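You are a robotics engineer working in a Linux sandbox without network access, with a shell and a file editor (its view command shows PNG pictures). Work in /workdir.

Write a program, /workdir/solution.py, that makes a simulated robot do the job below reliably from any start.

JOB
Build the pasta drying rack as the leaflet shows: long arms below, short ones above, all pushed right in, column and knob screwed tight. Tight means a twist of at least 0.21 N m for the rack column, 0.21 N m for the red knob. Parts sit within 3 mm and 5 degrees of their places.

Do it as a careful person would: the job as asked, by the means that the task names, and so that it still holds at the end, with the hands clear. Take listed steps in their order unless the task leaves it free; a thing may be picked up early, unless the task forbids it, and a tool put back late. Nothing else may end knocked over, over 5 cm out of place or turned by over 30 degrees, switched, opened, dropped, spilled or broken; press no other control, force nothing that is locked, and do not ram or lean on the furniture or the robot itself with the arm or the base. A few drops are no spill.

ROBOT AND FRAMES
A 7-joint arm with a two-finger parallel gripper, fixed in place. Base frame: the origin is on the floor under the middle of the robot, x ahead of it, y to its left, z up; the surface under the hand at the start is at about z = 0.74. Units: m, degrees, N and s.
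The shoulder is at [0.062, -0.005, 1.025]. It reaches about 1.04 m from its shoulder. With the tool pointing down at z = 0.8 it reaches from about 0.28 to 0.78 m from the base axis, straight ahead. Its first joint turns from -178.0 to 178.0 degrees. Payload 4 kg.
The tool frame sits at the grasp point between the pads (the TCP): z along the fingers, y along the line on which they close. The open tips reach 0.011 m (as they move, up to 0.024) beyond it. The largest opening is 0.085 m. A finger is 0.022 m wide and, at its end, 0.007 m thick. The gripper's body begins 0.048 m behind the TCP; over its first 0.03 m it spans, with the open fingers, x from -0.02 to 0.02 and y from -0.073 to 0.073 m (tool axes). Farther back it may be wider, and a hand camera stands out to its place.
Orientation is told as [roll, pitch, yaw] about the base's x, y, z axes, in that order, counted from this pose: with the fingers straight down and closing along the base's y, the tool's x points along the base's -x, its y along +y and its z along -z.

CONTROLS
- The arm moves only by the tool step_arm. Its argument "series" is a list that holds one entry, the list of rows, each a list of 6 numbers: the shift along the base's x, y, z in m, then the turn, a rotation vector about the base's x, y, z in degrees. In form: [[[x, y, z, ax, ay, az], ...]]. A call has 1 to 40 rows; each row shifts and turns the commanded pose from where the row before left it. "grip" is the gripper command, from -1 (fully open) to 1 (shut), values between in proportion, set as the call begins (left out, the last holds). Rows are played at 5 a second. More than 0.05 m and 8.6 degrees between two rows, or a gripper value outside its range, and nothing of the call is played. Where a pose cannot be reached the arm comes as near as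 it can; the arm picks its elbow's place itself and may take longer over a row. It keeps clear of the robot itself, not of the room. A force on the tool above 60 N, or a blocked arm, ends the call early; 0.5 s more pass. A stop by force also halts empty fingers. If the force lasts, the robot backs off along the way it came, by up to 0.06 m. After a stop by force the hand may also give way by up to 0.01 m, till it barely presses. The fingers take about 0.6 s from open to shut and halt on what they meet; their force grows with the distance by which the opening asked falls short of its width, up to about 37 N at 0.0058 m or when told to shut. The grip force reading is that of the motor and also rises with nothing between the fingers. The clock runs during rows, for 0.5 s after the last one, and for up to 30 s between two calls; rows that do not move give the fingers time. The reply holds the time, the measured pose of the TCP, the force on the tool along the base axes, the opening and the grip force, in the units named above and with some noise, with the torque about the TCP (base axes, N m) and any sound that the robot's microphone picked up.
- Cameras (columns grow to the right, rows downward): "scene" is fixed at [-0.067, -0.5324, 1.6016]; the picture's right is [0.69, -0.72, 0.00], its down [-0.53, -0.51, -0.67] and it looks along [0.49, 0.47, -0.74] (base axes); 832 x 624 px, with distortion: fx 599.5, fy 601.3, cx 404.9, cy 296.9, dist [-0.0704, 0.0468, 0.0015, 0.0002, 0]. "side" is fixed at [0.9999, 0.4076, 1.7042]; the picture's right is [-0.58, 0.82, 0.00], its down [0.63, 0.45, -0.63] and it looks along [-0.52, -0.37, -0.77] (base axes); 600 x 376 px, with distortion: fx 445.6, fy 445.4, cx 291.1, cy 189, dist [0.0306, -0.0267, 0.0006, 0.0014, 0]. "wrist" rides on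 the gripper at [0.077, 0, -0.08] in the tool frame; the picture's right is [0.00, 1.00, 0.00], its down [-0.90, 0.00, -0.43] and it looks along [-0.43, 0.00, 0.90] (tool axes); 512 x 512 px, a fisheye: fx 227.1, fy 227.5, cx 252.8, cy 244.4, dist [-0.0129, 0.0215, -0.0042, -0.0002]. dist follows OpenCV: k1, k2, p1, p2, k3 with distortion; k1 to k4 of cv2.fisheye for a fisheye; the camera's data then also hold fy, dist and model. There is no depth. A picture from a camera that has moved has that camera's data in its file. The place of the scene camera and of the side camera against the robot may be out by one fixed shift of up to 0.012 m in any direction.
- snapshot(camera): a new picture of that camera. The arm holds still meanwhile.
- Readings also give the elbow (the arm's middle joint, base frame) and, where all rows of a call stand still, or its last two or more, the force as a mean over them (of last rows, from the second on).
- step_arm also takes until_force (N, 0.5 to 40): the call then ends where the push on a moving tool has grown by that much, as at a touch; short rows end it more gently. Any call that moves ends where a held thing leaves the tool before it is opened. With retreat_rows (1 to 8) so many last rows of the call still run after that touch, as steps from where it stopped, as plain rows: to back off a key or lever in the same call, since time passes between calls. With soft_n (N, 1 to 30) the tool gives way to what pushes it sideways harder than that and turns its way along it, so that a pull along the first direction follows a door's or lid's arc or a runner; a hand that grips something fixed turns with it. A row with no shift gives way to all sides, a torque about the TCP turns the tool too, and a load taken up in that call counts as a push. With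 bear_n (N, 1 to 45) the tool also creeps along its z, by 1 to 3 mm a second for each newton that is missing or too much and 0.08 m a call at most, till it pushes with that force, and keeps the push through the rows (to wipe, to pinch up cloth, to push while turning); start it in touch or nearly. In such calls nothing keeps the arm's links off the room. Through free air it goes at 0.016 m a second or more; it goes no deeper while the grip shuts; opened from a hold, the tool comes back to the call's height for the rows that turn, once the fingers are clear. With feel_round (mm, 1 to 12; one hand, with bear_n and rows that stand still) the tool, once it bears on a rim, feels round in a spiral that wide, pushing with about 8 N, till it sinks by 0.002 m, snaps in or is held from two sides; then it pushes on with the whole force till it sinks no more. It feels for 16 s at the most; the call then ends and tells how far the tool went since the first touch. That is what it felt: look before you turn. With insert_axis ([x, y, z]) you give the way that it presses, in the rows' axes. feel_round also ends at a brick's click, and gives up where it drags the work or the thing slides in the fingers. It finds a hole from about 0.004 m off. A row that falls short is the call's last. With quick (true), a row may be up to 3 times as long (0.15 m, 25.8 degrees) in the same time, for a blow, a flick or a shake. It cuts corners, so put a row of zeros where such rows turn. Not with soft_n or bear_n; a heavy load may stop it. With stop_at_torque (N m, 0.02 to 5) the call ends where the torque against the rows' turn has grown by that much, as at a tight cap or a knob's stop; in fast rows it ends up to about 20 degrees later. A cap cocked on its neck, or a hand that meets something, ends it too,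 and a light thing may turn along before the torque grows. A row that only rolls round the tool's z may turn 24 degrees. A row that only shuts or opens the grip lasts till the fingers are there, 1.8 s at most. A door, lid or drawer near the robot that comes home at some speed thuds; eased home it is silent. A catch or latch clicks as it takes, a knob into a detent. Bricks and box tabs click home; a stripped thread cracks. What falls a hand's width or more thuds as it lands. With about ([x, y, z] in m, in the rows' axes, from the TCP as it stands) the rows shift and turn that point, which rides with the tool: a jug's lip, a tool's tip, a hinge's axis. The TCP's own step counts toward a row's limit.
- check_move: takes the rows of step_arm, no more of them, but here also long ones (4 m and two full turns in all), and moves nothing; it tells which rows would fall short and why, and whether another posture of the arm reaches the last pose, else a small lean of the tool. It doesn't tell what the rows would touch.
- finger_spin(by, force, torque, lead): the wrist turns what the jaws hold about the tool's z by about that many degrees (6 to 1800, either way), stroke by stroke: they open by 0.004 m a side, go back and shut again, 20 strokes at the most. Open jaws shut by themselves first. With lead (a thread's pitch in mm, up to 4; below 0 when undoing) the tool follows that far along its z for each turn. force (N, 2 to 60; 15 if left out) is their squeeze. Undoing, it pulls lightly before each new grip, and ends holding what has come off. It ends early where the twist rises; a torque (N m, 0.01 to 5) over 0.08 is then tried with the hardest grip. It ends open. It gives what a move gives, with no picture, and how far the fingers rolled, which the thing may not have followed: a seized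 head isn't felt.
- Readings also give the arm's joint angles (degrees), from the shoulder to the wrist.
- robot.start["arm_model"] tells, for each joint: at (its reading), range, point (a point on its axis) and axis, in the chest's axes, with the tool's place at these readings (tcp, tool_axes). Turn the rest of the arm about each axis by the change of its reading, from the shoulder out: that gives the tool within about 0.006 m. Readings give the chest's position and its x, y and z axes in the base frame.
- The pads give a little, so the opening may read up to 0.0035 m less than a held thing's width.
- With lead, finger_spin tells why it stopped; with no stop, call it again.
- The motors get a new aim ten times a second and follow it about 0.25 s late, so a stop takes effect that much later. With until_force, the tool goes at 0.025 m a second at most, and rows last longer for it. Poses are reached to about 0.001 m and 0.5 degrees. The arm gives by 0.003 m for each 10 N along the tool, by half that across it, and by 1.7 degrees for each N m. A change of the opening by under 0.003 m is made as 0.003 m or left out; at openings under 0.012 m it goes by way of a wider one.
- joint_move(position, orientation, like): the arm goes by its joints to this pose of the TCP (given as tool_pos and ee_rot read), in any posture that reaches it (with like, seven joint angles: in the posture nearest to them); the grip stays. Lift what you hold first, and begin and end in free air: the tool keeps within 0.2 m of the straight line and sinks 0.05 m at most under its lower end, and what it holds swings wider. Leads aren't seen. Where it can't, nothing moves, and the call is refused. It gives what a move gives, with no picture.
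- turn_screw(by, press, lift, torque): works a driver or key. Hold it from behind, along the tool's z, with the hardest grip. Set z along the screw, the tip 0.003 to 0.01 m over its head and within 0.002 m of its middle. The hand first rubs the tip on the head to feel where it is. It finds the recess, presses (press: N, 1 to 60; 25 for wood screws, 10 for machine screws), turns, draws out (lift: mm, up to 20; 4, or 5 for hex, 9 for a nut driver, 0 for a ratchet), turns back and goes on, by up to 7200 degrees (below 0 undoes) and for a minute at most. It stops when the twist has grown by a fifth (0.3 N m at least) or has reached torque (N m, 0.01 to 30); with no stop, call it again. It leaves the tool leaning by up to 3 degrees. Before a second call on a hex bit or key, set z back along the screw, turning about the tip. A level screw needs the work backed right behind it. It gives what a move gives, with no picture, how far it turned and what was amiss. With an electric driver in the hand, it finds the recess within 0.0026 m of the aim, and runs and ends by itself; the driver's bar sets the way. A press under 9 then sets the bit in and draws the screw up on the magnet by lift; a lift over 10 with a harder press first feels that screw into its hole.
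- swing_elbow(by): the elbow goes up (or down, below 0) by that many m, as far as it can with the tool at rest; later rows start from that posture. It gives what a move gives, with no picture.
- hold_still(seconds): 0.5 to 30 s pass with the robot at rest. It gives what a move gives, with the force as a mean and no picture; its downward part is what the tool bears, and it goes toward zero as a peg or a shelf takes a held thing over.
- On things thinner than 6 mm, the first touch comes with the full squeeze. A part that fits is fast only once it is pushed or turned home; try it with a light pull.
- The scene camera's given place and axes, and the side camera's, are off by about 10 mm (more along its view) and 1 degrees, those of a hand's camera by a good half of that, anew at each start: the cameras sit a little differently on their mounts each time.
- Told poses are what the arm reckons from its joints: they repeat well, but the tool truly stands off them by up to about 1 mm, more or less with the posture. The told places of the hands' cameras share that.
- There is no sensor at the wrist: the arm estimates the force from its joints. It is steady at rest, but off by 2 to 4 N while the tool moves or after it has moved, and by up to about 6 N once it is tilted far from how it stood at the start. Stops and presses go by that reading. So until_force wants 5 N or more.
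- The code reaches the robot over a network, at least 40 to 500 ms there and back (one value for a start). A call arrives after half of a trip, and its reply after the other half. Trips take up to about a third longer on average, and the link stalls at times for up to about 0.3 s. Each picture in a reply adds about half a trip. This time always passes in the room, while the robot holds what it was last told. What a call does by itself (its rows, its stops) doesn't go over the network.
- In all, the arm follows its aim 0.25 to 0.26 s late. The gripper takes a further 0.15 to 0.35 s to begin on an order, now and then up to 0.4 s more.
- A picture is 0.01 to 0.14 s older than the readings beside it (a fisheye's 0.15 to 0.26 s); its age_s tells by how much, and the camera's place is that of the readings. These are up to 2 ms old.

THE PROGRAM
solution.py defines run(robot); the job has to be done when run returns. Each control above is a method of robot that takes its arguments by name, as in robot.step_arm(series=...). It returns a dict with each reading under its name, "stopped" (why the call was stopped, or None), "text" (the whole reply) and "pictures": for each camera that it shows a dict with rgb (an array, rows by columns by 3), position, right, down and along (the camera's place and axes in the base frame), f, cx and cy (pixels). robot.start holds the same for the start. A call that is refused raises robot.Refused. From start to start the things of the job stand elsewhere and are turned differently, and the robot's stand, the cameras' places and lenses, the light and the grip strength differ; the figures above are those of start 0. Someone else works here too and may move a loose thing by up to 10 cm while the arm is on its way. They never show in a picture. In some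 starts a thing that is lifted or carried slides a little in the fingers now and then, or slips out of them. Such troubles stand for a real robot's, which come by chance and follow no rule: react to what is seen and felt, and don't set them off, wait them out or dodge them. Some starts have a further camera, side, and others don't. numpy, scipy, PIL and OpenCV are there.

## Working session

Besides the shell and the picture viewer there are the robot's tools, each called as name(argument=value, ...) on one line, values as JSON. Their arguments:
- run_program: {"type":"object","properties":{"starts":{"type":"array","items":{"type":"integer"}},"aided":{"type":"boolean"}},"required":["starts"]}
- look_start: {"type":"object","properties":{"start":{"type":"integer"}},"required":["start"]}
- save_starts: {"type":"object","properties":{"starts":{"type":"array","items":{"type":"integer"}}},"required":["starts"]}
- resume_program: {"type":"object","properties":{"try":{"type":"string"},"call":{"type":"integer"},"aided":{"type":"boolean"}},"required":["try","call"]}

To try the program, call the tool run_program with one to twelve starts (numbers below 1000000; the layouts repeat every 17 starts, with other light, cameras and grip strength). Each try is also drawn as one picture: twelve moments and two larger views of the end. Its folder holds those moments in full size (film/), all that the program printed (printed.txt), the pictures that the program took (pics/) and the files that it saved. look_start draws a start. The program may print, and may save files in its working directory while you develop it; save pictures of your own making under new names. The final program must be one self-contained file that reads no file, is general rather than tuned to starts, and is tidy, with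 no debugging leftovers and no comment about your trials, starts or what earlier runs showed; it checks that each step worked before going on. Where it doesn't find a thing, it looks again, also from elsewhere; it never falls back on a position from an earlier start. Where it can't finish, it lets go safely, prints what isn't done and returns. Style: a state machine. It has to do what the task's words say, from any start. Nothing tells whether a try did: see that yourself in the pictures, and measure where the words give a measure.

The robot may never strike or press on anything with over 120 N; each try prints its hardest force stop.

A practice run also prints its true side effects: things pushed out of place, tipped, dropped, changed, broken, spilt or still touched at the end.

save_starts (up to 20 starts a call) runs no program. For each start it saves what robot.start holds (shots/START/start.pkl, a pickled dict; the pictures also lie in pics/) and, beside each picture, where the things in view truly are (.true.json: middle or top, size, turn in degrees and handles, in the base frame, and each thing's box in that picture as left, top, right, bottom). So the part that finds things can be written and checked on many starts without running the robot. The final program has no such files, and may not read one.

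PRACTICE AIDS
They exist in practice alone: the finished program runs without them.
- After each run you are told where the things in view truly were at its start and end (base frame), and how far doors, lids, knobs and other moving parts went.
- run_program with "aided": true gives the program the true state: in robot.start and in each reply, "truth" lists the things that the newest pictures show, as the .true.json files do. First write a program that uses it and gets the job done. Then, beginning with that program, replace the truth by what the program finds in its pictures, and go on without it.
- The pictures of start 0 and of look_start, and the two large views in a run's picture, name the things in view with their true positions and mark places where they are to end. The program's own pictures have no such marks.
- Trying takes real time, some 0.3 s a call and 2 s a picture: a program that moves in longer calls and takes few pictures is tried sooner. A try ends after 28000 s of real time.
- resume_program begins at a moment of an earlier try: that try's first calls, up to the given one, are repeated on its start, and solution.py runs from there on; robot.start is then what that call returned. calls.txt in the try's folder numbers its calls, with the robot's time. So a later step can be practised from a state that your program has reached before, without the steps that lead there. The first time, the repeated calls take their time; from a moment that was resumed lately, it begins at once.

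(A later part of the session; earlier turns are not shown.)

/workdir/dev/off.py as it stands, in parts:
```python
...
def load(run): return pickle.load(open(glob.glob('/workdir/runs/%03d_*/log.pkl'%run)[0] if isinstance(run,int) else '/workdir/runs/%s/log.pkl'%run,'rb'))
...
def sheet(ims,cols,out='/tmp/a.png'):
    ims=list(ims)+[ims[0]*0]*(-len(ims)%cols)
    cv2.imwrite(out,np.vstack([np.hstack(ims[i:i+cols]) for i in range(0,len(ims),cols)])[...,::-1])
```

```bash
cd /workdir/dev && ls -la && for f in tools.py exp1.py lib_exp.py body_arm.py mk.sh off.py geo.py mont.py; do echo "#### $f"; cat $f; done
```

```text
total 72
drwxr-xr-x 2 agent agent 4096 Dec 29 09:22 .
drwxr-xr-x 9 agent agent 4096 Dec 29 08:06 ..
-rw-r--r-- 1 agent agent 2615 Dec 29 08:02 ba0.py
-rw-r--r-- 1 agent agent 4037 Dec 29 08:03 ba1.py
-rw-r--r-- 1 agent agent 3611 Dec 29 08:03 ba2.py
-rw-r--r-- 1 agent agent 2016 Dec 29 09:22 body_arm.py
-rw-r--r-- 1 agent agent 2721 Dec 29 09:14 exp1.py
-rw-r--r-- 1 agent agent 1674 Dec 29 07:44 geo.py
-rw-r--r-- 1 agent agent 1907 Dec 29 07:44 lib0.py
-rw-r--r-- 1 agent agent 5615 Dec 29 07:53 lib1.py
-rw-r--r-- 1 agent agent 2244 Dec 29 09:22 lib_exp.py
-rw-r--r-- 1 agent agent  167 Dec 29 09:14 mk.sh
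-rw-r--r-- 1 agent agent  407 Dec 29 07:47 mont.py
-rw-r--r-- 1 agent agent 1494 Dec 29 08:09 off.py
-rw-r--r-- 1 agent agent 2838 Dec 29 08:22 tools.py
-rw-r--r-- 1 agent agent 4781 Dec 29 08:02 vis0.py
#### tools.py


# ---- development only
import pickle as _pk, os as _os, json as _js
np.set_printoptions(precision=4, suppress=True, linewidth=160)
class Logged:
    def __init__(s, robot):
        s._r = robot; s.start = robot.start; s.Refused = robot.Refused; s.log = []; s.n = 0; s.last = robot.start; s.truth = robot.start.get('truth'); s.f = open('trace.txt', 'w')
    def __getattr__(s, name):
        f = getattr(s._r, name)
        def call(**kw):
            s.n += 1
            try: r = f(**kw)
            except s.Refused as e:
                print(s.n, name, 'REFUSED', e, file=s.f, flush=True); raise
            if r.get('truth'): s.truth = r['truth']
            if 'tool_pos' in r: s.last = r
            a = {k: (v if k != 'series' else (len(v[0]), np.round(np.sum(v[0], 0) * [1e3, 1e3, 1e3, 1, 1, 1], 1).tolist())) for k, v in kw.items() if k not in ('like', 'position', 'orientation')}
            skip = ('t:', 'tool_pos', 'ee_rot', 'wrist_force', 'torque:', 'opening', 'finger_force', 'joint angles', 'elbow', 'chest', 'joints allow', 'taken')
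            extra = ' | '.join(l for l in r['text'].split('\n') if not l.startswith(skip))
            if 'tool_pos' in r: print(s.n, name, a, '-> t', r['t'], r['tool_pos'], r['ee_rot'], 'F', r['wrist_force'], 'T', r['torque'], 'op', r['opening'], r['finger_force'], 'q', [round(x) for x in r['joint angles']], extra, file=s.f, flush=True)
            else: print(s.n, name, a, extra, ('pic %d' % len(s.log)) if name == 'snapshot' else '', file=s.f, flush=True)
            if name == 'snapshot':
                pic = dict(r['pictures'][kw['camera']]); pic.update(call=s.n, cam=kw['camera'], truth=r.get('truth'), **{k: s.last[k] for k in ('tool_pos', 'ee_rot', 'opening')}); s.log.append(pic)
            return r
        return call
    def say(s, *a):
        print('#', *a, file=s.f, flush=True); print('[%d]' % s.n, *a)
    def save(s): _pk.dump(s.log, open('log.pkl', 'wb'))
    def true(s, name): return [t for t in s.truth if name in t['name']]
def mm(v): return (np.array(v) * 1000).round(1).tolist()
class _P(_pk.Pickler):
    def persistent_id(s, o):
        if isinstance(o, type) and globals().get(o.__name__) is o: return 'c' + o.__name__
        if isinstance(o, Shape): return 'c' + [k for k, v in globals().items() if v is o and k.isupper()][0]
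        if isinstance(o, Logged): return 'r'
        if isinstance(o, View): return 'n'
def ckpt(L, state, label=''):
    with open('ckpt_%d.pkl' % L.n, 'wb') as f: _P(f).dump(state)
    print('# CKPT', L.n, label, file=L.f, flush=True)
def restore(L, name, call):
    class U(_pk.Unpickler):
        def persistent_load(s, k): return L if k == 'r' else None if k == 'n' else globals()[k[1:]]
    import glob
    L.n = call
    return U(open(glob.glob('/workdir/runs/%03d_*/ckpt_%d.pkl' % (name, call))[0], 'rb')).load()
#### exp1.py
def eye_pose(target, rot, dist, ray=None):
    d = rot @ turn([0,-25.5,0]) @ UP if ray is None else unit(ray)
    return target - d*dist - rot@CAMERA_AT
def travel(h,p,rot,z=0): h.travel(p,rot)
def best_heading(h, poses, lean, heads=None):
    return max(heads if heads is not None else range(-180,180,15),key=lambda hd:h.ease([(p,tool_frame(hd,lean)) for p in poses]))
def calibrate(h, L, part):
    views=[]; b=h.arm.bearing(part.base); c=part.top
    for hd,lean,dist in [(120,0,0.33),(120,0,0.13),(60,40,0.14),(-30,10,0.13),(-100,15,0.13),(-100,15,0.3)]:
        rot=tool_frame(b+hd,lean); p=eye_pose(c,rot,dist,ray=rot@turn([0,-max(lean,15),0])@UP)
        travel(h,p,rot,0.81 if views else 0.9); h.play([np.zeros(6)]); views.append(h.look())
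    m,part=fit_mount(views,part); h.mount=m
    L.say('mount',mm(m[:3]),np.degrees(m[3:]).round(2),'part',mm(part.base),part.support)
    for v in views:
        v.remount(m); q=fit([v],part,slack=(.01,.01,.01),reach=4); L.say(' view',mm(q.base-part.base),q.support)
    return part
def tpart(L,name,shape,table=0.74):
    return Part(shape,at_height(L.true(name)[0]['centre'],table))
def to_tool(h,part): return part.moved(-h.rot.T@h.p,h.rot.T)
def to_base(h,part): return part.moved(h.p,h.rot)
def pick_disc(h,L,part,lean=40,heads=None):
    w=2*part.shape.radius
    hd=best_heading(h,[part.top,part.top+UP*.1],lean,heads); rot=tool_frame(hd,lean)
    h.open_to(min(0.085,w+0.024))
    grasp=lambda part: part.base+UP*0.0025-low_corner(rot,w)
    travel(h,grasp(part)+UP*(part.shape.length+0.015),rot)
    still(h); v=h.look(); part=fit([v],part,reach=16); L.say(part.shape.name,mm(part.base),part.support)
    h.go(grasp(part),step=0.02); h.open_to(0); L.say('gripped',h.opening)
    h.go(h.aim_p+UP*0.03,step=0.02); v=h.look()
    held=fit([v],part.moved(UP*0.03),slack=(.003,.003,.003),sway=(2,2,2)); L.say('held',mm(held.base-part.base-UP*.03),held.axis,held.support)
    return to_tool(h,held)
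def still(h,n=2): h.play([np.zeros(6)]*n)
def elbow(h):
    if abs(h.joints[2])>15: h.note(h.robot.swing_elbow(by=0.3),True)
def tlying(L,name,shape,z,k=0,dy=0):
    t=L.true(name)[k]; a=toward(t['yaw']+dy); return Part(shape,at_height(t['centre'],z)-a*t['size'][2]/2,a)
def along(part): 
    a=unit(flat(part.axis)); return np.column_stack([a,np.cross(UP,a),UP])
def show(L,*names):
    for n in names:
        for t in L.true(n): L.say('TRUE',t['name'],t['centre'],'yaw',t['yaw'],'tilt',t['tilt'],t['foot_top_z'],{k:v for k,v in t.items() if k not in('name','centre','yaw','tilt','foot_top_z','box','size')})
class S: pass
def run(robot):
    L=Logged(robot)
    if RESUME: s=restore(L,*RESUME)
    else: s=S(); s.h=Hand(L)
    try: body(s,s.h,L)
    finally: L.save()
#### lib_exp.py
def put_disc(s,h,L,held,seat,name):
    foot=s.foot; rot=tool_frame(s.hd,40); rot=turn_onto(rot@held.axis,UP)@rot; h.load=held
    pose=lambda z: foot.base+UP*z-rot@held.base
    h.travel(pose(0.30)-flat(rot[:,2])*0.09,rot); v=h.look()
    c=fit([v],to_base(h,held),slack=(.003,.003,.003),sway=(.1,.1,.1)); L.say('in hand',mm(c.base-to_base(h,held).base),c.support); held=to_tool(h,c)
    f=fit([v],foot,before=[c],reach=10); L.say('foot',mm(f.base-foot.base),f.support); foot=f
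    h.go(pose(0.27)); h.go(pose(0.25),within=0.0005,point=held.base); h.look(); ckpt(L,s,name+' over rod')
    h.move(pose(0.22),step=0.004,until_force=8); L.say('down',mm(to_base(h,held).base-foot.base),h.force)
    h.move(pose(seat-0.004),step=0.005,until_force=18); L.say('down',mm(to_base(h,held).base-foot.base),h.force)
    h.look(); L.snapshot(camera='scene'); show(L,name); h.load=None
    h.open_to(min(0.085,2*held.shape.radius+.02)); h.go(h.aim_p-unit(flat(h.aim_rot[:,2]))*0.06+UP*.03)
def rack_arms(L): return [t for t in L.truth if 'rack arm' in t['name'] and t['centre'][2]>0.8]
def pick_arm(s,h,L,t,shape,grip_at,lean=20):
    a=toward(t['yaw']+90); c=at_height(t['centre'],s.table+0.018)
    hd=best_heading(h,[c,c+UP*.1],lean,[heading_of(a),heading_of(-a)]); a=toward(hd)
    arm=Part(shape,c-a*shape.length/2,a); rot=tool_frame(hd,lean); h.open_to(0.022)
    def grasp(arm,rot): return arm.at(shape.length-grip_at)-UP*0.010-low_corner(rot,0.012)*UP-flat(rot[:,2])*0.015
    h.travel(grasp(arm,rot)+UP*0.04,rot); v=h.look()
    arm=fit([v],arm,sway=(.01,.01,5),axes=along(arm),reach=6); L.say('arm',mm(arm.centre),arm.axis,arm.support)
    rot=tool_frame(heading_of(arm.axis),lean); h.go(grasp(arm,rot)+UP*.02,rot); h.go(grasp(arm,rot),step=0.02); h.open_to(0); L.say('gripped',h.opening,h.force)
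    v0=h.look(); a0=fit([v0],arm,slack=(.003,.003,1e-5),sway=(.01,.01,2),axes=along(arm),reach=4); L.say(' on cradle',mm(a0.top-arm.top),a0.axis,a0.support); held=to_tool(h,a0)
    h.go(h.aim_p+UP*0.04,step=0.02); v=h.look(); g=to_base(h,held)
    a1=fit([v],g,slack=(.003,.003,.003),sway=(.01,2,2),axes=along(g),reach=4); L.say(' lifted',mm(a1.top-g.top),a1.axis,a1.support)
    L.say(' in tool',mm(held.top),held.axis); h.load=held
    return held
#### body_arm.py
RESUME=(12,177)
def body(s,h,L):
    foot=s.foot; h.room=Room(); h.load=None; h.room.rack=foot.base; h.room.tiers=[(.09,.03),(.03,.25)]
    h.move(h.aim_p,turn(UP*40)@h.aim_rot); h.move(h.aim_p-unit(flat(h.aim_rot[:,2]))*0.09+UP*.02); h.move(at_height(h.aim_p,0.95))
    hub=Part(LARGE_HUB,at_height(s.T['large hub']['centre'],s.table))
    held=pick_disc(h,L,hub); s.held=held; ckpt(L,s,'hub held')
    put_disc(s,h,L,held,0.15,'large hub'); L.snapshot(camera='scene'); show(L,'large hub'); s.az=L.true('large hub')[0]['yaw']
    ckpt(L,s,'hub on')
    ts=s.ts=sorted([t for t in s.all if "long" in t["name"]],key=lambda t:-t["centre"][1])
    held=s.held=pick_arm(s,h,L,ts[-1],LONG_ARM,0.11); ckpt(L,s,'arm held')
    hub=Part(LARGE_HUB,[0.4866,0.2190,s.table+.15]); az=s.az=110+wrap(s.az-110,60); u=toward(az)
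    rot=tool_frame(az+180,20); rot=turn_onto(rot@held.axis,-u)@rot
    pose=lambda r: hub.centre+u*r-rot@held.top
    h.travel(pose(0.08)+UP*.01,rot); h.go(pose(0.04),rot); v=h.look()
    a=fit([v],to_base(h,held),slack=(.003,.003,1e-5),sway=(.01,.01,2),axes=along(to_base(h,held)),reach=4); held=to_tool(h,a)
    hub=fit([v],hub,before=[a],reach=6); L.say('hub',mm(hub.centre),hub.support,'tip',mm(a.top),a.axis,a.support)
    rot=turn_onto(rot@held.axis,-u)@rot
    h.go(pose(0.033),rot,within=.0005,point=held.top); s.hub=hub; s.held=held; ckpt(L,s,'before socket')
    for r in (0.031,0.028,0.025,0.022,0.019,0.016,0.014,0.012,0.010,0.009,0.008,0.007,0.006,0.005,0.004):
        h.play(h.rows([(pose(r),rot)],0.002)+[np.zeros(6)]*3); f=h.force
        L.snapshot(camera='scene'); t=rack_arms(L)[0]; hb=L.true('large hub')[0]
        L.say('r',r,'tip',mm((to_base(h,held).top-hub.centre)@along(a)),'F',(f@along(a)).round(1),'arm',t['centre'],t['yaw'],t['tilt'],'hub',hb['centre'],hb['yaw'],hb['tilt'],h.reply.get('sound'))
        if f@u>11: break
    h.look(); h.open_to(0.02); still(h); h.look(); L.snapshot(camera='scene'); L.say(rack_arms(L)); show(L,'large hub','marble')
    ckpt(L,s,'arm in')
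#### mk.sh
cd /workdir; cat src/10_base.py src/20_hand.py src/30_view.py dev/tools.py dev/exp1.py /tmp/lib.py /tmp/body.py > solution.py; python3 -m py_compile solution.py; date
#### off.py
import sys,pickle,glob,types
sys.path.insert(0,'/workdir/dev')
for f in sorted(glob.glob('/workdir/src/[0-8]*.py')): exec(compile(open(f).read(),f,'exec'))
np.set_printoptions(precision=3,suppress=True,linewidth=160)
def mm(v): return (np.array(v)*1000).round(1).tolist()
def load(run): return pickle.load(open(glob.glob('/workdir/runs/%03d_*/log.pkl'%run)[0] if isinstance(run,int) else '/workdir/runs/%s/log.pkl'%run,'rb'))
def fake(pic,mount=np.zeros(6)):
    h=types.SimpleNamespace(p=np.array(pic['tool_pos']),rot=Rotation.from_euler('xyz',pic['ee_rot'],degrees=True).as_matrix()@TOOL_DOWN,opening=pic['opening'],mount=mount)
    h.eye_p=np.array([0.0775,0,-0.0799]); h.eye_rot=np.array([[0,1,0],[-0.9026,0,-0.4305],[-0.4305,0,0.9026]]).T
    return h
def mkview(pic,mount=np.zeros(6)): return View(pic,fake(pic,mount))
def draw(v,parts,size=512,box=None,gain=1.0):
    if box is None: box=(0,0,512)
    x,y,n=box
    im=cv2.resize(np.clip(v.rgb[y:y+n,x:x+n]*gain,0,255).astype('uint8'),(size,size),interpolation=cv2.INTER_CUBIC)
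    for part in parts:
        A=frame_about(part.axis); P=part.shape.outline((v.p-part.base)@A)[0]@A.T+part.base; ok=v.sees(P)
        for u,k in zip((v.project(P)-[x,y]+.5)*size/n,ok): cv2.circle(im,tuple(u.astype(int)),1,(0,255,0) if k else (255,0,255),-1)
    return im
def sheet(ims,cols,out='/tmp/a.png'):
    ims=list(ims)+[ims[0]*0]*(-len(ims)%cols)
    cv2.imwrite(out,np.vstack([np.hstack(ims[i:i+cols]) for i in range(0,len(ims),cols)])[...,::-1])
#### geo.py
import numpy as np, cv2, json, pickle
from scipy.spatial.transform import Rotation as Rot
def cam_R(p):
    return np.array([p['right'],p['down'],p['along']],float).T
def project(p,X):
    X=np.atleast_2d(np.asarray(X,float)); c=(X-np.array(p['position']))@cam_R(p)
    d=np.array(p['dist'],float)
    if p['model']=='fisheye':
        r=np.hypot(c[:,0],c[:,1]); th=np.arctan2(r,c[:,2]); t2=th*th
        s=th*(1+t2*(d[0]+t2*(d[1]+t2*(d[2]+t2*d[3]))))/np.maximum(r,1e-12)
        x,y=c[:,0]*s,c[:,1]*s
    else:
        a,b=c[:,0]/c[:,2],c[:,1]/c[:,2]; r2=a*a+b*b
        k=1+r2*(d[0]+r2*(d[1]+r2*d[4]))
        x=a*k+2*d[2]*a*b+d[3]*(r2+2*a*a); y=b*k+d[2]*(r2+2*b*b)+2*d[3]*a*b
    return np.c_[p['f']*x+p['cx'],p['fy']*y+p['cy']]
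def rays(p,uv):
    uv=np.atleast_2d(np.asarray(uv,float)); d=np.array(p['dist'],float)
    x=(uv[:,0]-p['cx'])/p['f']; y=(uv[:,1]-p['cy'])/p['fy']
    if p['model']=='fisheye':
        rd=np.hypot(x,y); th=rd.copy()
        for _ in range(8):
            t2=th*th; th=rd/(1+t2*(d[0]+t2*(d[1]+t2*(d[2]+t2*d[3]))))
        s=np.sin(th)/np.maximum(rd,1e-12); c=np.c_[x*s,y*s,np.cos(th)]
    else:
        n=cv2.undistortPoints(np.c_[x,y].reshape(-1,1,2),np.eye(3),d).reshape(-1,2)
        c=np.c_[n,np.ones(len(n))]; c/=np.linalg.norm(c,axis=1)[:,None]
    return c@cam_R(p).T
def onz(p,uv,z):
    r=rays(p,uv); o=np.array(p['position']); return o+r*((z-o[2])/r[:,2])[:,None]
def tri(obs):
    A=np.zeros((3,3)); b=np.zeros(3)
    for p,uv in obs:
        r=rays(p,uv)[0]; M=np.eye(3)-np.outer(r,r); A+=M; b+=M@np.array(p['position'])
    return np.linalg.solve(A,b)
def start(i): return pickle.load(open(f'/workdir/shots/{i}/start.pkl','rb'))
#### mont.py
import sys
from PIL import Image
import numpy as np
def mont(ims,cols,out):
    w=max(i.size[0] for i in ims); h=max(i.size[1] for i in ims)
    rows=(len(ims)+cols-1)//cols
    W=Image.new('RGB',(w*cols,h*rows))
    for j,im in enumerate(ims): W.paste(im,((j%cols)*w,(j//cols)*h))
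    W.save(out)
def gain(im,g): return Image.fromarray(np.clip(np.asarray(im.convert('RGB'),float)*g,0,255).astype('uint8'))
```

View /workdir/start0/pics/000_scene.png

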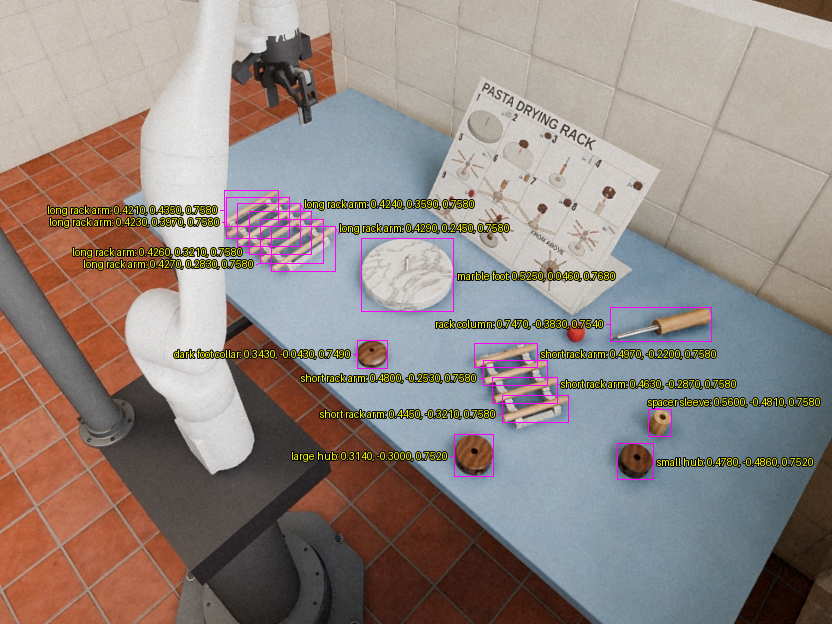

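```bash
cd /workdir/dev && cat > /tmp/t.py <<'E'
exec(open('/workdir/dev/off.py').read())
ims=[]
for s in (17,19,22):
    L=load('018_start%d'%s)
    for k in range(1,5): ims.append(L[k]['rgb'])
sheet(ims,4)
print(L[1].keys()); print(L[1]['truth'][:3])
E
python3 /tmp/t.py
```

```text
dict_keys(['position', 'right', 'down', 'along', 'f', 'cx', 'cy', 'fy', 'dist', 'model', 'age_s', 'rgb', 'call', 'cam', 'truth', 'tool_pos', 'ee_rot', 'opening'])
[{'name': 'marble foot', 'centre': [0.512, 0.169, 0.768], 'size': [0.18, 0.18, 0.057], 'yaw': -3.0, 'tilt': 0, 'foot_top_z': [0.74, 0.797]}, {'name': 'dark foot collar', 'centre': [0.376, 0.023, 0.749], 'size': [0.054, 0.054, 0.018], 'yaw': 116.0, 'tilt': 0, 'foot_top_z': [0.74, 0.758]}, {'name': 'large hub', 'centre': [0.337, -0.378, 0.752], 'size': [0.058, 0.058, 0.024], 'yaw': 115.0, 'tilt': 0, 'foot_top_z': [0.74, 0.764]}]
```

View /tmp/a.png

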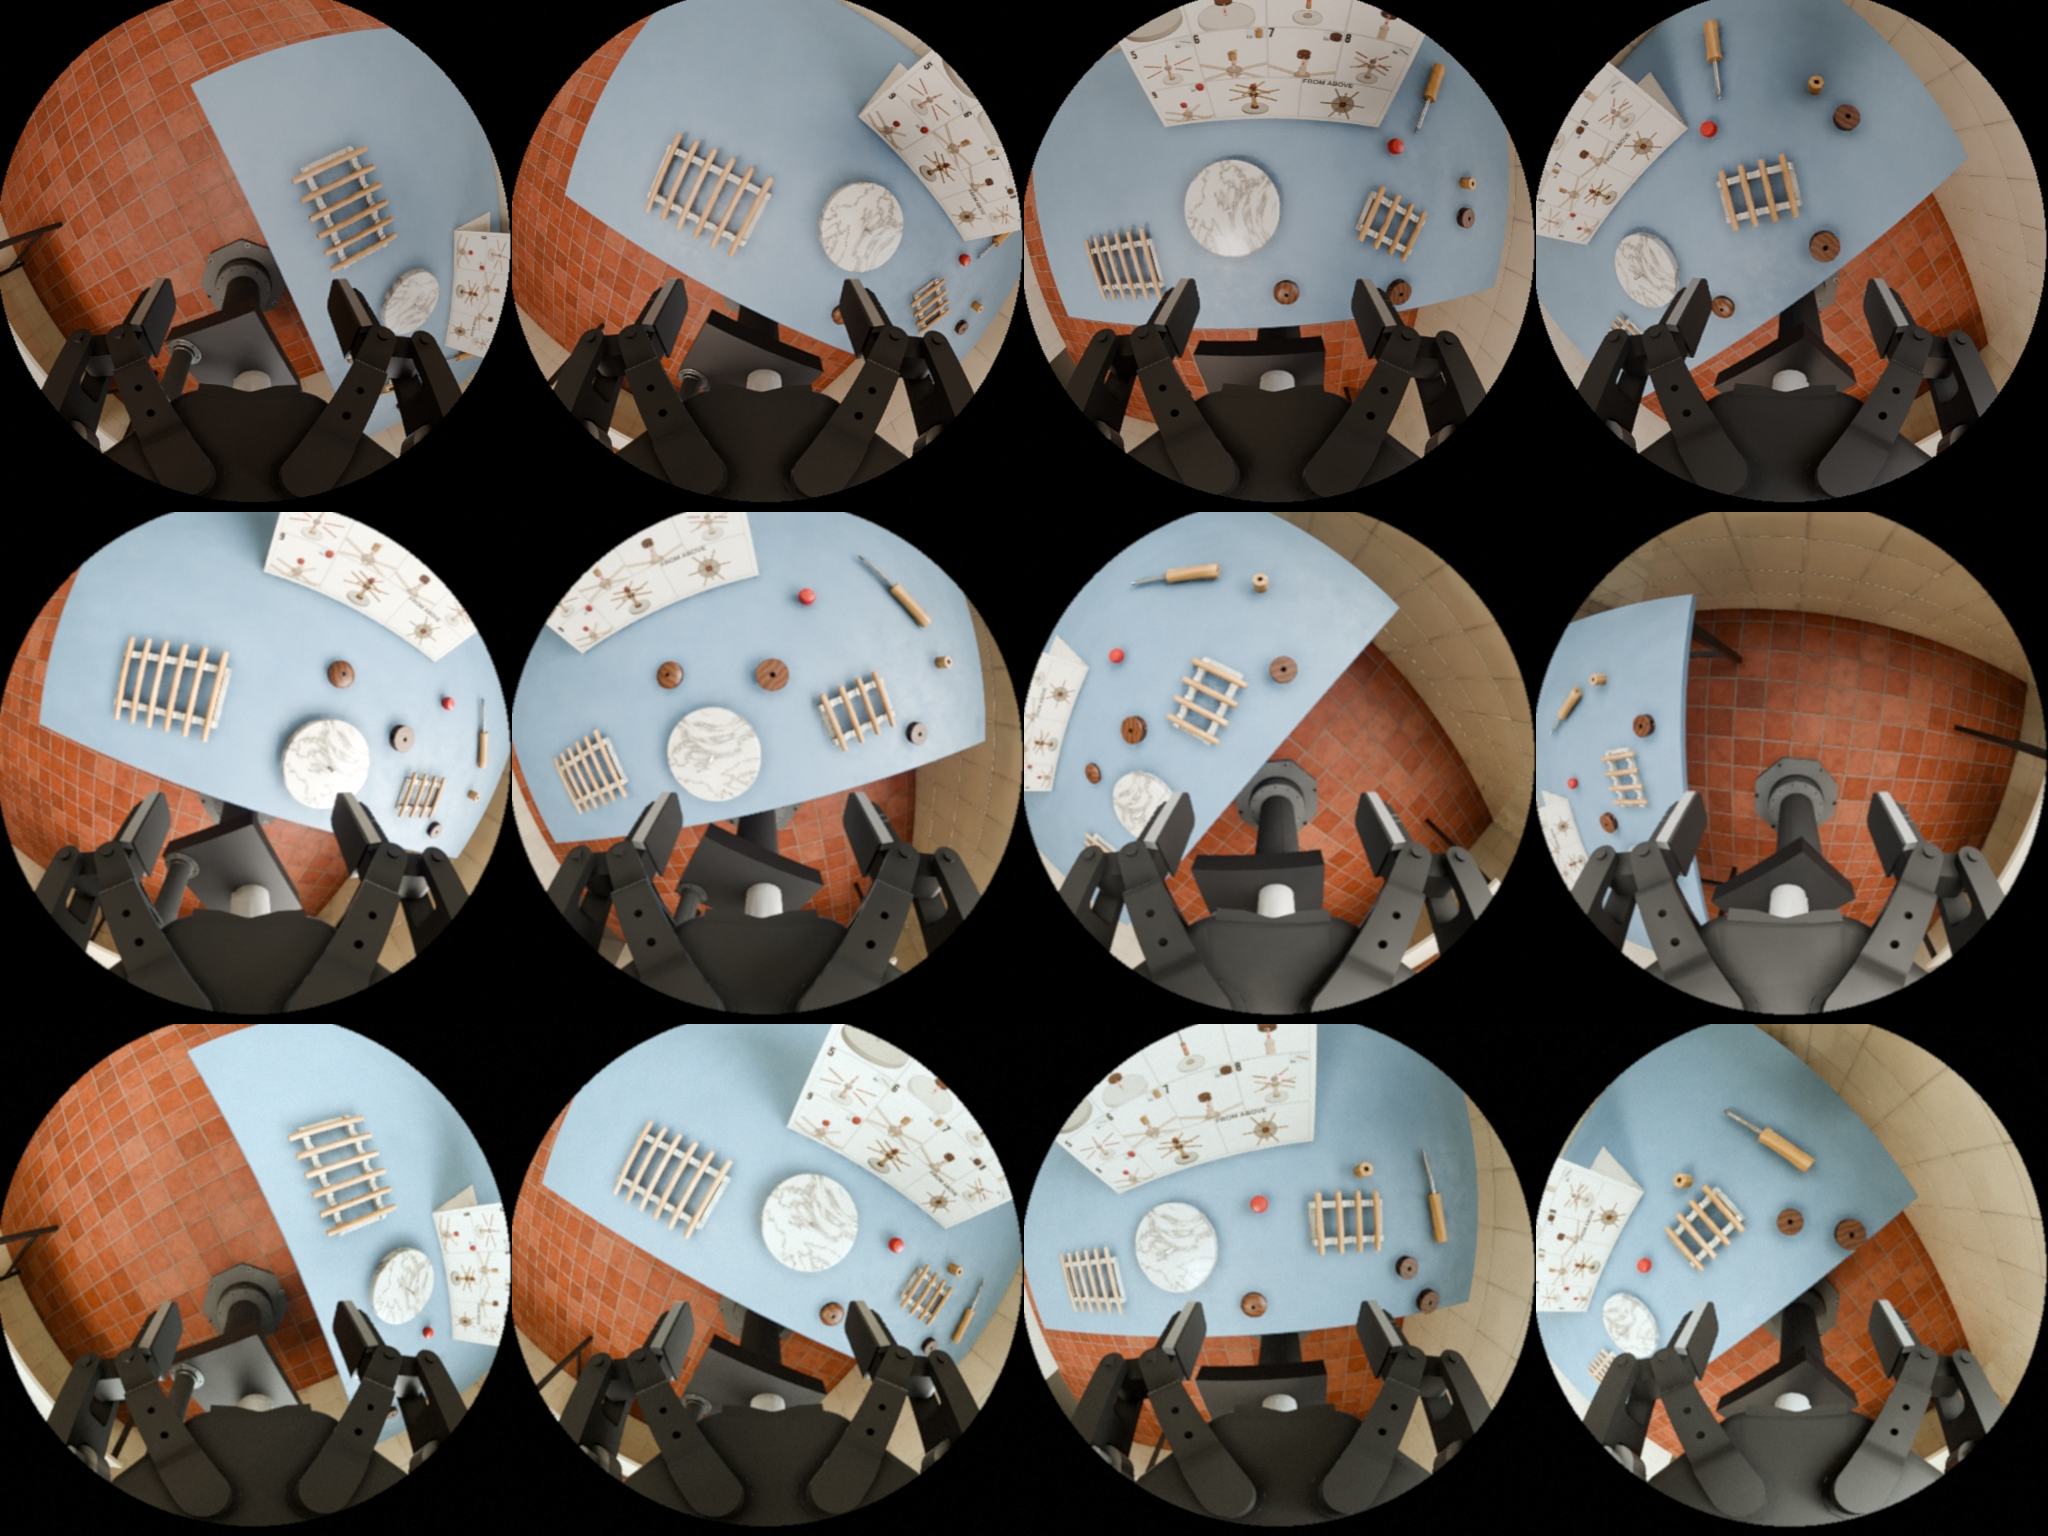

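run_program(starts=[26,27,28,29,30,31,32,33], aided=true)

```text
start 26: the program ran to its end; ended at 46 s after 28 calls; force stops 0; side effects: none; picture: runs/019_start26/film.png
truly, at the start (base frame, m): marble foot middle [0.45, 0.392, 0.768], turned 10.0 degrees; dark foot collar middle [0.469, 0.064, 0.749], turned 179.0 degrees; large hub middle [0.268, 0.23, 0.752], turned 143.0 degrees; long rack arm middle [0.041, 0.527, 0.758], turned -10.0 degrees; long rack arm middle [0.079, 0.52, 0.758], turned -10.0 degrees; long rack arm middle [0.116, 0.514, 0.758], turned -10.0 degrees; long rack arm middle [0.153, 0.507, 0.758], turned -10.0 degrees; long rack arm middle [0.191, 0.5, 0.758], turned -10.0 degrees; long rack arm middle [0.228, 0.493, 0.758], turned -10.0 degrees; spacer sleeve middle [0.767, 0.067, 0.758], turned -92.0 degrees; small hub middle [0.549, -0.043, 0.752], turned -95.0 degrees; short rack arm middle [0.524, 0.185, 0.758], turned -37.0 degrees; short rack arm middle [0.555, 0.162, 0.758], turned -37.0 degrees; short rack arm middle [0.585, 0.139, 0.758], turned -37.0 degrees; short rack arm middle [0.616, 0.116, 0.758], turned -37.0 degrees; rack column middle [0.808, 0.213, 0.754], turned -173.0 degrees
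truly, at the end (base frame, m): marble foot middle [0.45, 0.392, 0.768], turned 10.0 degrees; dark foot collar middle [0.469, 0.064, 0.749], turned 179.0 degrees; large hub middle [0.268, 0.23, 0.752], turned 143.0 degrees; long rack arm middle [0.041, 0.527, 0.758], turned -10.0 degrees; long rack arm middle [0.079, 0.52, 0.758], turned -10.0 degrees; long rack arm middle [0.116, 0.514, 0.758], turned -10.0 degrees; long rack arm middle [0.153, 0.507, 0.758], turned -10.0 degrees; long rack arm middle [0.191, 0.5, 0.758], turned -10.0 degrees; long rack arm middle [0.228, 0.493, 0.758], turned -10.0 degrees; spacer sleeve middle [0.767, 0.067, 0.758], turned -92.0 degrees; small hub middle [0.549, -0.043, 0.752], turned -95.0 degrees; short rack arm middle [0.524, 0.185, 0.758], turned -37.0 degrees; short rack arm middle [0.555, 0.162, 0.758], turned -37.0 degrees; short rack arm middle [0.585, 0.139, 0.758], turned -37.0 degrees; short rack arm middle [0.616, 0.116, 0.758], turned -37.0 degrees; rack column middle [0.808, 0.213, 0.754], turned -173.0 degrees
t 45.5

start 27: the program ran to its end; ended at 43 s after 25 calls; force stops 0; side effects: none; picture: runs/019_start27/film.png
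truly, at the start (base frame, m): marble foot middle [0.456, 0.127, 0.768], turned 84.0 degrees; dark foot collar middle [0.361, -0.434, 0.749], turned 56.0 degrees; large hub middle [0.347, -0.235, 0.752], turned -134.0 degrees; long rack arm middle [0.405, 0.502, 0.758], turned -90.0 degrees; long rack arm middle [0.405, 0.464, 0.758], turned -90.0 degrees; long rack arm middle [0.404, 0.426, 0.758], turned -90.0 degrees; long rack arm middle [0.404, 0.388, 0.758], turned -90.0 degrees; long rack arm middle [0.404, 0.35, 0.758], turned -90.0 degrees; long rack arm middle [0.404, 0.312, 0.758], turned -90.0 degrees; spacer sleeve middle [0.509, -0.453, 0.758], turned 154.0 degrees; small hub middle [0.475, -0.097, 0.752], turned 33.0 degrees; short rack arm middle [0.465, -0.193, 0.758], turned -90.0 degrees; short rack arm middle [0.465, -0.231, 0.758], turned -90.0 degrees; short rack arm middle [0.465, -0.269, 0.758], turned -90.0 degrees; short rack arm middle [0.465, -0.307, 0.758], turned -90.0 degrees; rack column middle [0.487, -0.365, 0.754], turned 174.0 degrees
truly, at the end (base frame, m): marble foot middle [0.456, 0.127, 0.768], turned 84.0 degrees; dark foot collar middle [0.361, -0.434, 0.749], turned 56.0 degrees; large hub middle [0.347, -0.235, 0.752], turned -134.0 degrees; long rack arm middle [0.405, 0.502, 0.758], turned -90.0 degrees; long rack arm middle [0.405, 0.464, 0.758], turned -90.0 degrees; long rack arm middle [0.404, 0.426, 0.758], turned -90.0 degrees; long rack arm middle [0.404, 0.388, 0.758], turned -90.0 degrees; long rack arm middle [0.404, 0.35, 0.758], turned -90.0 degrees; long rack arm middle [0.404, 0.312, 0.758], turned -90.0 degrees; spacer sleeve middle [0.509, -0.453, 0.758], turned 154.0 degrees; small hub middle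 [0.475, -0.097, 0.752], turned 33.0 degrees; short rack arm middle [0.465, -0.193, 0.758], turned -90.0 degrees; short rack arm middle [0.465, -0.231, 0.758], turned -90.0 degrees; short rack arm middle [0.465, -0.269, 0.758], turned -90.0 degrees; short rack arm middle [0.465, -0.307, 0.758], turned -90.0 degrees; rack column middle [0.487, -0.365, 0.754], turned 174.0 degrees
t 42.4

start 28: the program ran to its end; ended at 38 s after 23 calls; force stops 0; side effects: none; picture: runs/019_start28/film.png
truly, at the start (base frame, m): marble foot middle [0.412, 0.378, 0.768], turned -64.0 degrees; dark foot collar middle [0.282, 0.245, 0.749], turned 159.0 degrees; large hub middle [0.656, 0.123, 0.752], turned 164.0 degrees; long rack arm middle [0.037, 0.605, 0.758], turned -35.0 degrees; long rack arm middle [0.068, 0.584, 0.758], turned -35.0 degrees; long rack arm middle [0.099, 0.562, 0.758], turned -35.0 degrees; long rack arm middle [0.13, 0.54, 0.758], turned -35.0 degrees; long rack arm middle [0.161, 0.519, 0.758], turned -35.0 degrees; long rack arm middle [0.193, 0.497, 0.758], turned -35.0 degrees; spacer sleeve middle [0.494, 0.176, 0.758], turned -97.0 degrees; small hub middle [0.331, 0.177, 0.752], turned -110.0 degrees; short rack arm middle [0.526, 0.088, 0.758], turned -49.0 degrees; short rack arm middle [0.551, 0.06, 0.758], turned -49.0 degrees; short rack arm middle [0.575, 0.031, 0.758], turned -49.0 degrees; short rack arm middle [0.6, 0.002, 0.758], turned -49.0 degrees; rack column middle [0.843, 0.161, 0.754], turned 84.0 degrees
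truly, at the end (base frame, m): marble foot middle [0.412, 0.378, 0.768], turned -64.0 degrees; dark foot collar middle [0.282, 0.245, 0.749], turned 159.0 degrees; large hub middle [0.685, 0.044, 0.752], turned 163.0 degrees; long rack arm middle [0.037, 0.605, 0.758], turned -35.0 degrees; long rack arm middle [0.068, 0.584, 0.758], turned -35.0 degrees; long rack arm middle [0.099, 0.562, 0.758], turned -35.0 degrees; long rack arm middle [0.13, 0.54, 0.758], turned -35.0 degrees; long rack arm middle [0.161, 0.519, 0.758], turned -35.0 degrees; long rack arm middle [0.193, 0.497, 0.758], turned -35.0 degrees; spacer sleeve middle [0.494, 0.176, 0.758], turned -97.0 degrees; small hub middle [0.331, 0.177, 0.752], turned -110.0 degrees; short rack arm middle [0.526, 0.088, 0.758], turned -49.0 degrees; short rack arm middle [0.551, 0.06, 0.758], turned -49.0 degrees; short rack arm middle [0.575, 0.031, 0.758], turned -49.0 degrees; short rack arm middle [0.6, 0.002, 0.758], turned -49.0 degrees; rack column middle [0.843, 0.161, 0.754], turned 84.0 degrees
t 37.5

start 29: the program ran to its end; ended at 38 s after 23 calls; force stops 0; side effects: none; picture: runs/019_start29/film.png
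truly, at the start (base frame, m): marble foot middle [0.427, 0.144, 0.768], turned 86.0 degrees; dark foot collar middle [0.482, -0.161, 0.749], turned 149.0 degrees; large hub middle [0.453, -0.02, 0.752], turned 67.0 degrees; long rack arm middle [0.405, 0.473, 0.758], turned -78.0 degrees; long rack arm middle [0.413, 0.435, 0.758], turned -78.0 degrees; long rack arm middle [0.421, 0.398, 0.758], turned -78.0 degrees; long rack arm middle [0.429, 0.361, 0.758], turned -78.0 degrees; long rack arm middle [0.437, 0.324, 0.758], turned -78.0 degrees; long rack arm middle [0.445, 0.287, 0.758], turned -78.0 degrees; spacer sleeve middle [0.675, -0.114, 0.758], turned -103.0 degrees; small hub middle [0.317, -0.134, 0.752], turned 108.0 degrees; short rack arm middle [0.364, -0.221, 0.758], turned -84.0 degrees; short rack arm middle [0.368, -0.259, 0.758], turned -84.0 degrees; short rack arm middle [0.372, -0.297, 0.758], turned -84.0 degrees; short rack arm middle [0.376, -0.335, 0.758], turned -84.0 degrees; rack column middle [0.746, -0.367, 0.754], turned -106.0 degrees
truly, at the end (base frame, m): marble foot middle [0.427, 0.144, 0.768], turned 86.0 degrees; dark foot collar middle [0.482, -0.161, 0.749], turned 149.0 degrees; large hub middle [0.453, -0.02, 0.752], turned 67.0 degrees; long rack arm middle [0.405, 0.473, 0.758], turned -78.0 degrees; long rack arm middle [0.413, 0.435, 0.758], turned -78.0 degrees; long rack arm middle [0.421, 0.398, 0.758], turned -78.0 degrees; long rack arm middle [0.429, 0.361, 0.758], turned -78.0 degrees; long rack arm middle [0.437, 0.324, 0.758], turned -78.0 degrees; long rack arm middle [0.445, 0.287, 0.758], turned -78.0 degrees; spacer sleeve middle [0.675, -0.114, 0.758], turned -103.0 degrees; small hub middle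 [0.317, -0.134, 0.752], turned 108.0 degrees; short rack arm middle [0.364, -0.221, 0.758], turned -84.0 degrees; short rack arm middle [0.368, -0.259, 0.758], turned -84.0 degrees; short rack arm middle [0.372, -0.297, 0.758], turned -84.0 degrees; short rack arm middle [0.376, -0.335, 0.758], turned -84.0 degrees; rack column middle [0.746, -0.367, 0.754], turned -106.0 degrees
t 37.7

start 30: the program ran to its end; ended at 33 s after 22 calls; force stops 0; side effects: none; picture: runs/019_start30/film.png
truly, at the start (base frame, m): marble foot middle [0.468, 0.253, 0.768], turned -97.0 degrees; dark foot collar middle [0.3, 0.027, 0.749], turned 158.0 degrees; large hub middle [0.312, -0.167, 0.752], turned 164.0 degrees; long rack arm middle [0.487, 0.598, 0.758], turned -96.0 degrees; long rack arm middle [0.483, 0.56, 0.758], turned -96.0 degrees; long rack arm middle [0.479, 0.523, 0.758], turned -96.0 degrees; long rack arm middle [0.475, 0.485, 0.758], turned -96.0 degrees; long rack arm middle [0.47, 0.447, 0.758], turned -96.0 degrees; long rack arm middle [0.466, 0.409, 0.758], turned -96.0 degrees; spacer sleeve middle [0.397, -0.235, 0.758], turned -106.0 degrees; small hub middle [0.335, -0.345, 0.752], turned -8.0 degrees; short rack arm middle [0.461, -0.024, 0.758], turned -106.0 degrees; short rack arm middle [0.45, -0.061, 0.758], turned -106.0 degrees; short rack arm middle [0.44, -0.097, 0.758], turned -106.0 degrees; short rack arm middle [0.43, -0.134, 0.758], turned -106.0 degrees; rack column middle [0.584, -0.217, 0.754], turned -104.0 degrees
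truly, at the end (base frame, m): marble foot middle [0.468, 0.253, 0.768], turned -97.0 degrees; dark foot collar middle [0.3, 0.027, 0.749], turned 158.0 degrees; large hub middle [0.312, -0.167, 0.752], turned 164.0 degrees; long rack arm middle [0.487, 0.598, 0.758], turned -96.0 degrees; long rack arm middle [0.483, 0.56, 0.758], turned -96.0 degrees; long rack arm middle [0.479, 0.523, 0.758], turned -96.0 degrees; long rack arm middle [0.475, 0.485, 0.758], turned -96.0 degrees; long rack arm middle [0.47, 0.447, 0.758], turned -96.0 degrees; long rack arm middle [0.466, 0.409, 0.758], turned -96.0 degrees; spacer sleeve middle [0.397, -0.235, 0.758], turned -106.0 degrees; small hub middle [0.335, -0.345, 0.752], turned -8.0 degrees; short rack arm middle [0.461, -0.024, 0.758], turned -106.0 degrees; short rack arm middle [0.45, -0.061, 0.758], turned -106.0 degrees; short rack arm middle [0.44, -0.097, 0.758], turned -106.0 degrees; short rack arm middle [0.43, -0.134, 0.758], turned -106.0 degrees; rack column middle [0.584, -0.217, 0.754], turned -104.0 degrees
t 33.3

start 31: the program ran to its end; ended at 36 s after 23 calls; force stops 0; side effects: none; picture: runs/019_start31/film.png
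truly, at the start (base frame, m): marble foot middle [0.4, 0.423, 0.768], turned 102.0 degrees; dark foot collar middle [0.64, 0.326, 0.749], turned 140.0 degrees; large hub middle [0.627, 0.044, 0.752], turned -31.0 degrees; long rack arm middle [0.149, 0.678, 0.758], turned -66.0 degrees; long rack arm middle [0.164, 0.643, 0.758], turned -66.0 degrees; long rack arm middle [0.179, 0.608, 0.758], turned -66.0 degrees; long rack arm middle [0.194, 0.573, 0.758], turned -66.0 degrees; long rack arm middle [0.209, 0.538, 0.758], turned -66.0 degrees; long rack arm middle [0.225, 0.503, 0.758], turned -66.0 degrees; spacer sleeve middle [0.737, -0.045, 0.758], turned 96.0 degrees; small hub middle [0.795, 0.16, 0.752], turned -98.0 degrees; short rack arm middle [0.514, 0.223, 0.758], turned -29.0 degrees; short rack arm middle [0.547, 0.205, 0.758], turned -29.0 degrees; short rack arm middle [0.58, 0.186, 0.758], turned -29.0 degrees; short rack arm middle [0.613, 0.167, 0.758], turned -29.0 degrees; rack column middle [0.846, 0.165, 0.754], turned 103.0 degrees
truly, at the end (base frame, m): marble foot middle [0.4, 0.423, 0.768], turned 102.0 degrees; dark foot collar middle [0.64, 0.326, 0.749], turned 140.0 degrees; large hub middle [0.627, 0.044, 0.752], turned -31.0 degrees; long rack arm middle [0.149, 0.678, 0.758], turned -66.0 degrees; long rack arm middle [0.164, 0.643, 0.758], turned -66.0 degrees; long rack arm middle [0.179, 0.608, 0.758], turned -66.0 degrees; long rack arm middle [0.194, 0.573, 0.758], turned -66.0 degrees; long rack arm middle [0.209, 0.538, 0.758], turned -66.0 degrees; long rack arm middle [0.225, 0.503, 0.758], turned -66.0 degrees; spacer sleeve middle [0.737, -0.045, 0.758], turned 96.0 degrees; small hub middle [0.795, 0.16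, 0.752], turned -98.0 degrees; short rack arm middle [0.514, 0.223, 0.758], turned -29.0 degrees; short rack arm middle [0.547, 0.205, 0.758], turned -29.0 degrees; short rack arm middle [0.58, 0.186, 0.758], turned -29.0 degrees; short rack arm middle [0.613, 0.167, 0.758], turned -29.0 degrees; rack column middle [0.846, 0.165, 0.754], turned 103.0 degrees
t 36.2

start 32: the program ran to its end; ended at 43 s after 22 calls; force stops 0; side effects: none; picture: runs/019_start32/film.png
truly, at the start (base frame, m): marble foot middle [0.391, 0.38, 0.768], turned 33.0 degrees; dark foot collar middle [0.422, 0.154, 0.749], turned 67.0 degrees; large hub middle [0.752, 0.083, 0.752], turned -35.0 degrees; long rack arm middle [0.166, 0.706, 0.758], turned -80.0 degrees; long rack arm middle [0.172, 0.669, 0.758], turned -80.0 degrees; long rack arm middle [0.179, 0.631, 0.758], turned -80.0 degrees; long rack arm middle [0.186, 0.594, 0.758], turned -80.0 degrees; long rack arm middle [0.192, 0.556, 0.758], turned -80.0 degrees; long rack arm middle [0.199, 0.519, 0.758], turned -80.0 degrees; spacer sleeve middle [0.562, 0.44, 0.758], turned 3.0 degrees; small hub middle [0.542, 0.126, 0.752], turned -54.0 degrees; short rack arm middle [0.584, 0.257, 0.758], turned -45.0 degrees; short rack arm middle [0.611, 0.23, 0.758], turned -45.0 degrees; short rack arm middle [0.638, 0.204, 0.758], turned -45.0 degrees; short rack arm middle [0.666, 0.177, 0.758], turned -45.0 degrees; rack column middle [0.805, -0.012, 0.754], turned -108.0 degrees
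truly, at the end (base frame, m): marble foot middle [0.391, 0.38, 0.768], turned 33.0 degrees; dark foot collar middle [0.422, 0.154, 0.749], turned 67.0 degrees; large hub middle [0.752, 0.083, 0.752], turned -35.0 degrees; long rack arm middle [0.166, 0.706, 0.758], turned -80.0 degrees; long rack arm middle [0.172, 0.669, 0.758], turned -80.0 degrees; long rack arm middle [0.179, 0.631, 0.758], turned -80.0 degrees; long rack arm middle [0.186, 0.594, 0.758], turned -80.0 degrees; long rack arm middle [0.192, 0.556, 0.758], turned -80.0 degrees; long rack arm middle [0.199, 0.519, 0.758], turned -80.0 degrees; spacer sleeve middle [0.562, 0.44, 0.758], turned 3.0 degrees; small hub middle [0.542, 0.126, 0.752], turned -54.0 degrees; short rack arm middle [0.584, 0.257, 0.758], turned -45.0 degrees; short rack arm middle [0.611, 0.23, 0.758], turned -45.0 degrees; short rack arm middle [0.638, 0.204, 0.758], turned -45.0 degrees; short rack arm middle [0.666, 0.177, 0.758], turned -45.0 degrees; rack column middle [0.805, -0.012, 0.754], turned -108.0 degrees
t 41.9

start 33: the program ran to its end; ended at 40 s after 21 calls; force stops 0; side effects: none; picture: runs/019_start33/film.png
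truly, at the start (base frame, m): marble foot middle [0.45, 0.368, 0.768], turned 40.0 degrees; dark foot collar middle [0.264, 0.306, 0.749], turned -130.0 degrees; large hub middle [0.405, 0.197, 0.752], turned 174.0 degrees; long rack arm middle [0.19, 0.673, 0.758], turned -54.0 degrees; long rack arm middle [0.212, 0.642, 0.758], turned -54.0 degrees; long rack arm middle [0.235, 0.612, 0.758], turned -54.0 degrees; long rack arm middle [0.257, 0.581, 0.758], turned -54.0 degrees; long rack arm middle [0.28, 0.55, 0.758], turned -54.0 degrees; long rack arm middle [0.302, 0.52, 0.758], turned -54.0 degrees; spacer sleeve middle [0.756, 0.311, 0.758], turned -160.0 degrees; small hub middle [0.591, 0.018, 0.752], turned -33.0 degrees; short rack arm middle [0.527, 0.221, 0.758], turned -43.0 degrees; short rack arm middle [0.555, 0.195, 0.758], turned -43.0 degrees; short rack arm middle [0.583, 0.17, 0.758], turned -43.0 degrees; short rack arm middle [0.611, 0.144, 0.758], turned -43.0 degrees; rack column middle [0.768, 0.123, 0.754], turned -45.0 degrees
truly, at the end (base frame, m): marble foot middle [0.45, 0.368, 0.768], turned 40.0 degrees; dark foot collar middle [0.264, 0.306, 0.749], turned -130.0 degrees; large hub middle [0.405, 0.197, 0.752], turned 174.0 degrees; long rack arm middle [0.19, 0.673, 0.758], turned -54.0 degrees; long rack arm middle [0.212, 0.642, 0.758], turned -54.0 degrees; long rack arm middle [0.235, 0.612, 0.758], turned -54.0 degrees; long rack arm middle [0.257, 0.581, 0.758], turned -54.0 degrees; long rack arm middle [0.28, 0.55, 0.758], turned -54.0 degrees; long rack arm middle [0.302, 0.52, 0.758], turned -54.0 degrees; spacer sleeve middle [0.756, 0.311, 0.758], turned -160.0 degrees; small hub middle [0.591, 0.018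, 0.752], turned -33.0 degrees; short rack arm middle [0.527, 0.221, 0.758], turned -43.0 degrees; short rack arm middle [0.555, 0.195, 0.758], turned -43.0 degrees; short rack arm middle [0.583, 0.17, 0.758], turned -43.0 degrees; short rack arm middle [0.611, 0.144, 0.758], turned -43.0 degrees; rack column middle [0.768, 0.123, 0.754], turned -45.0 degrees
t 40.1
```

```bash
cd /workdir/dev && cat > /tmp/t.py <<'E'
exec(open('/workdir/dev/off.py').read())
ims=[]
for s in range(17,34):
    L=load(('018' if s<26 else '019')+'_start%d'%s)
    ims.append(cv2.resize(L[0]['rgb'],(416,312),interpolation=cv2.INTER_AREA))
sheet(ims,5)
E
python3 /tmp/t.py
```

```text
(no output)
```

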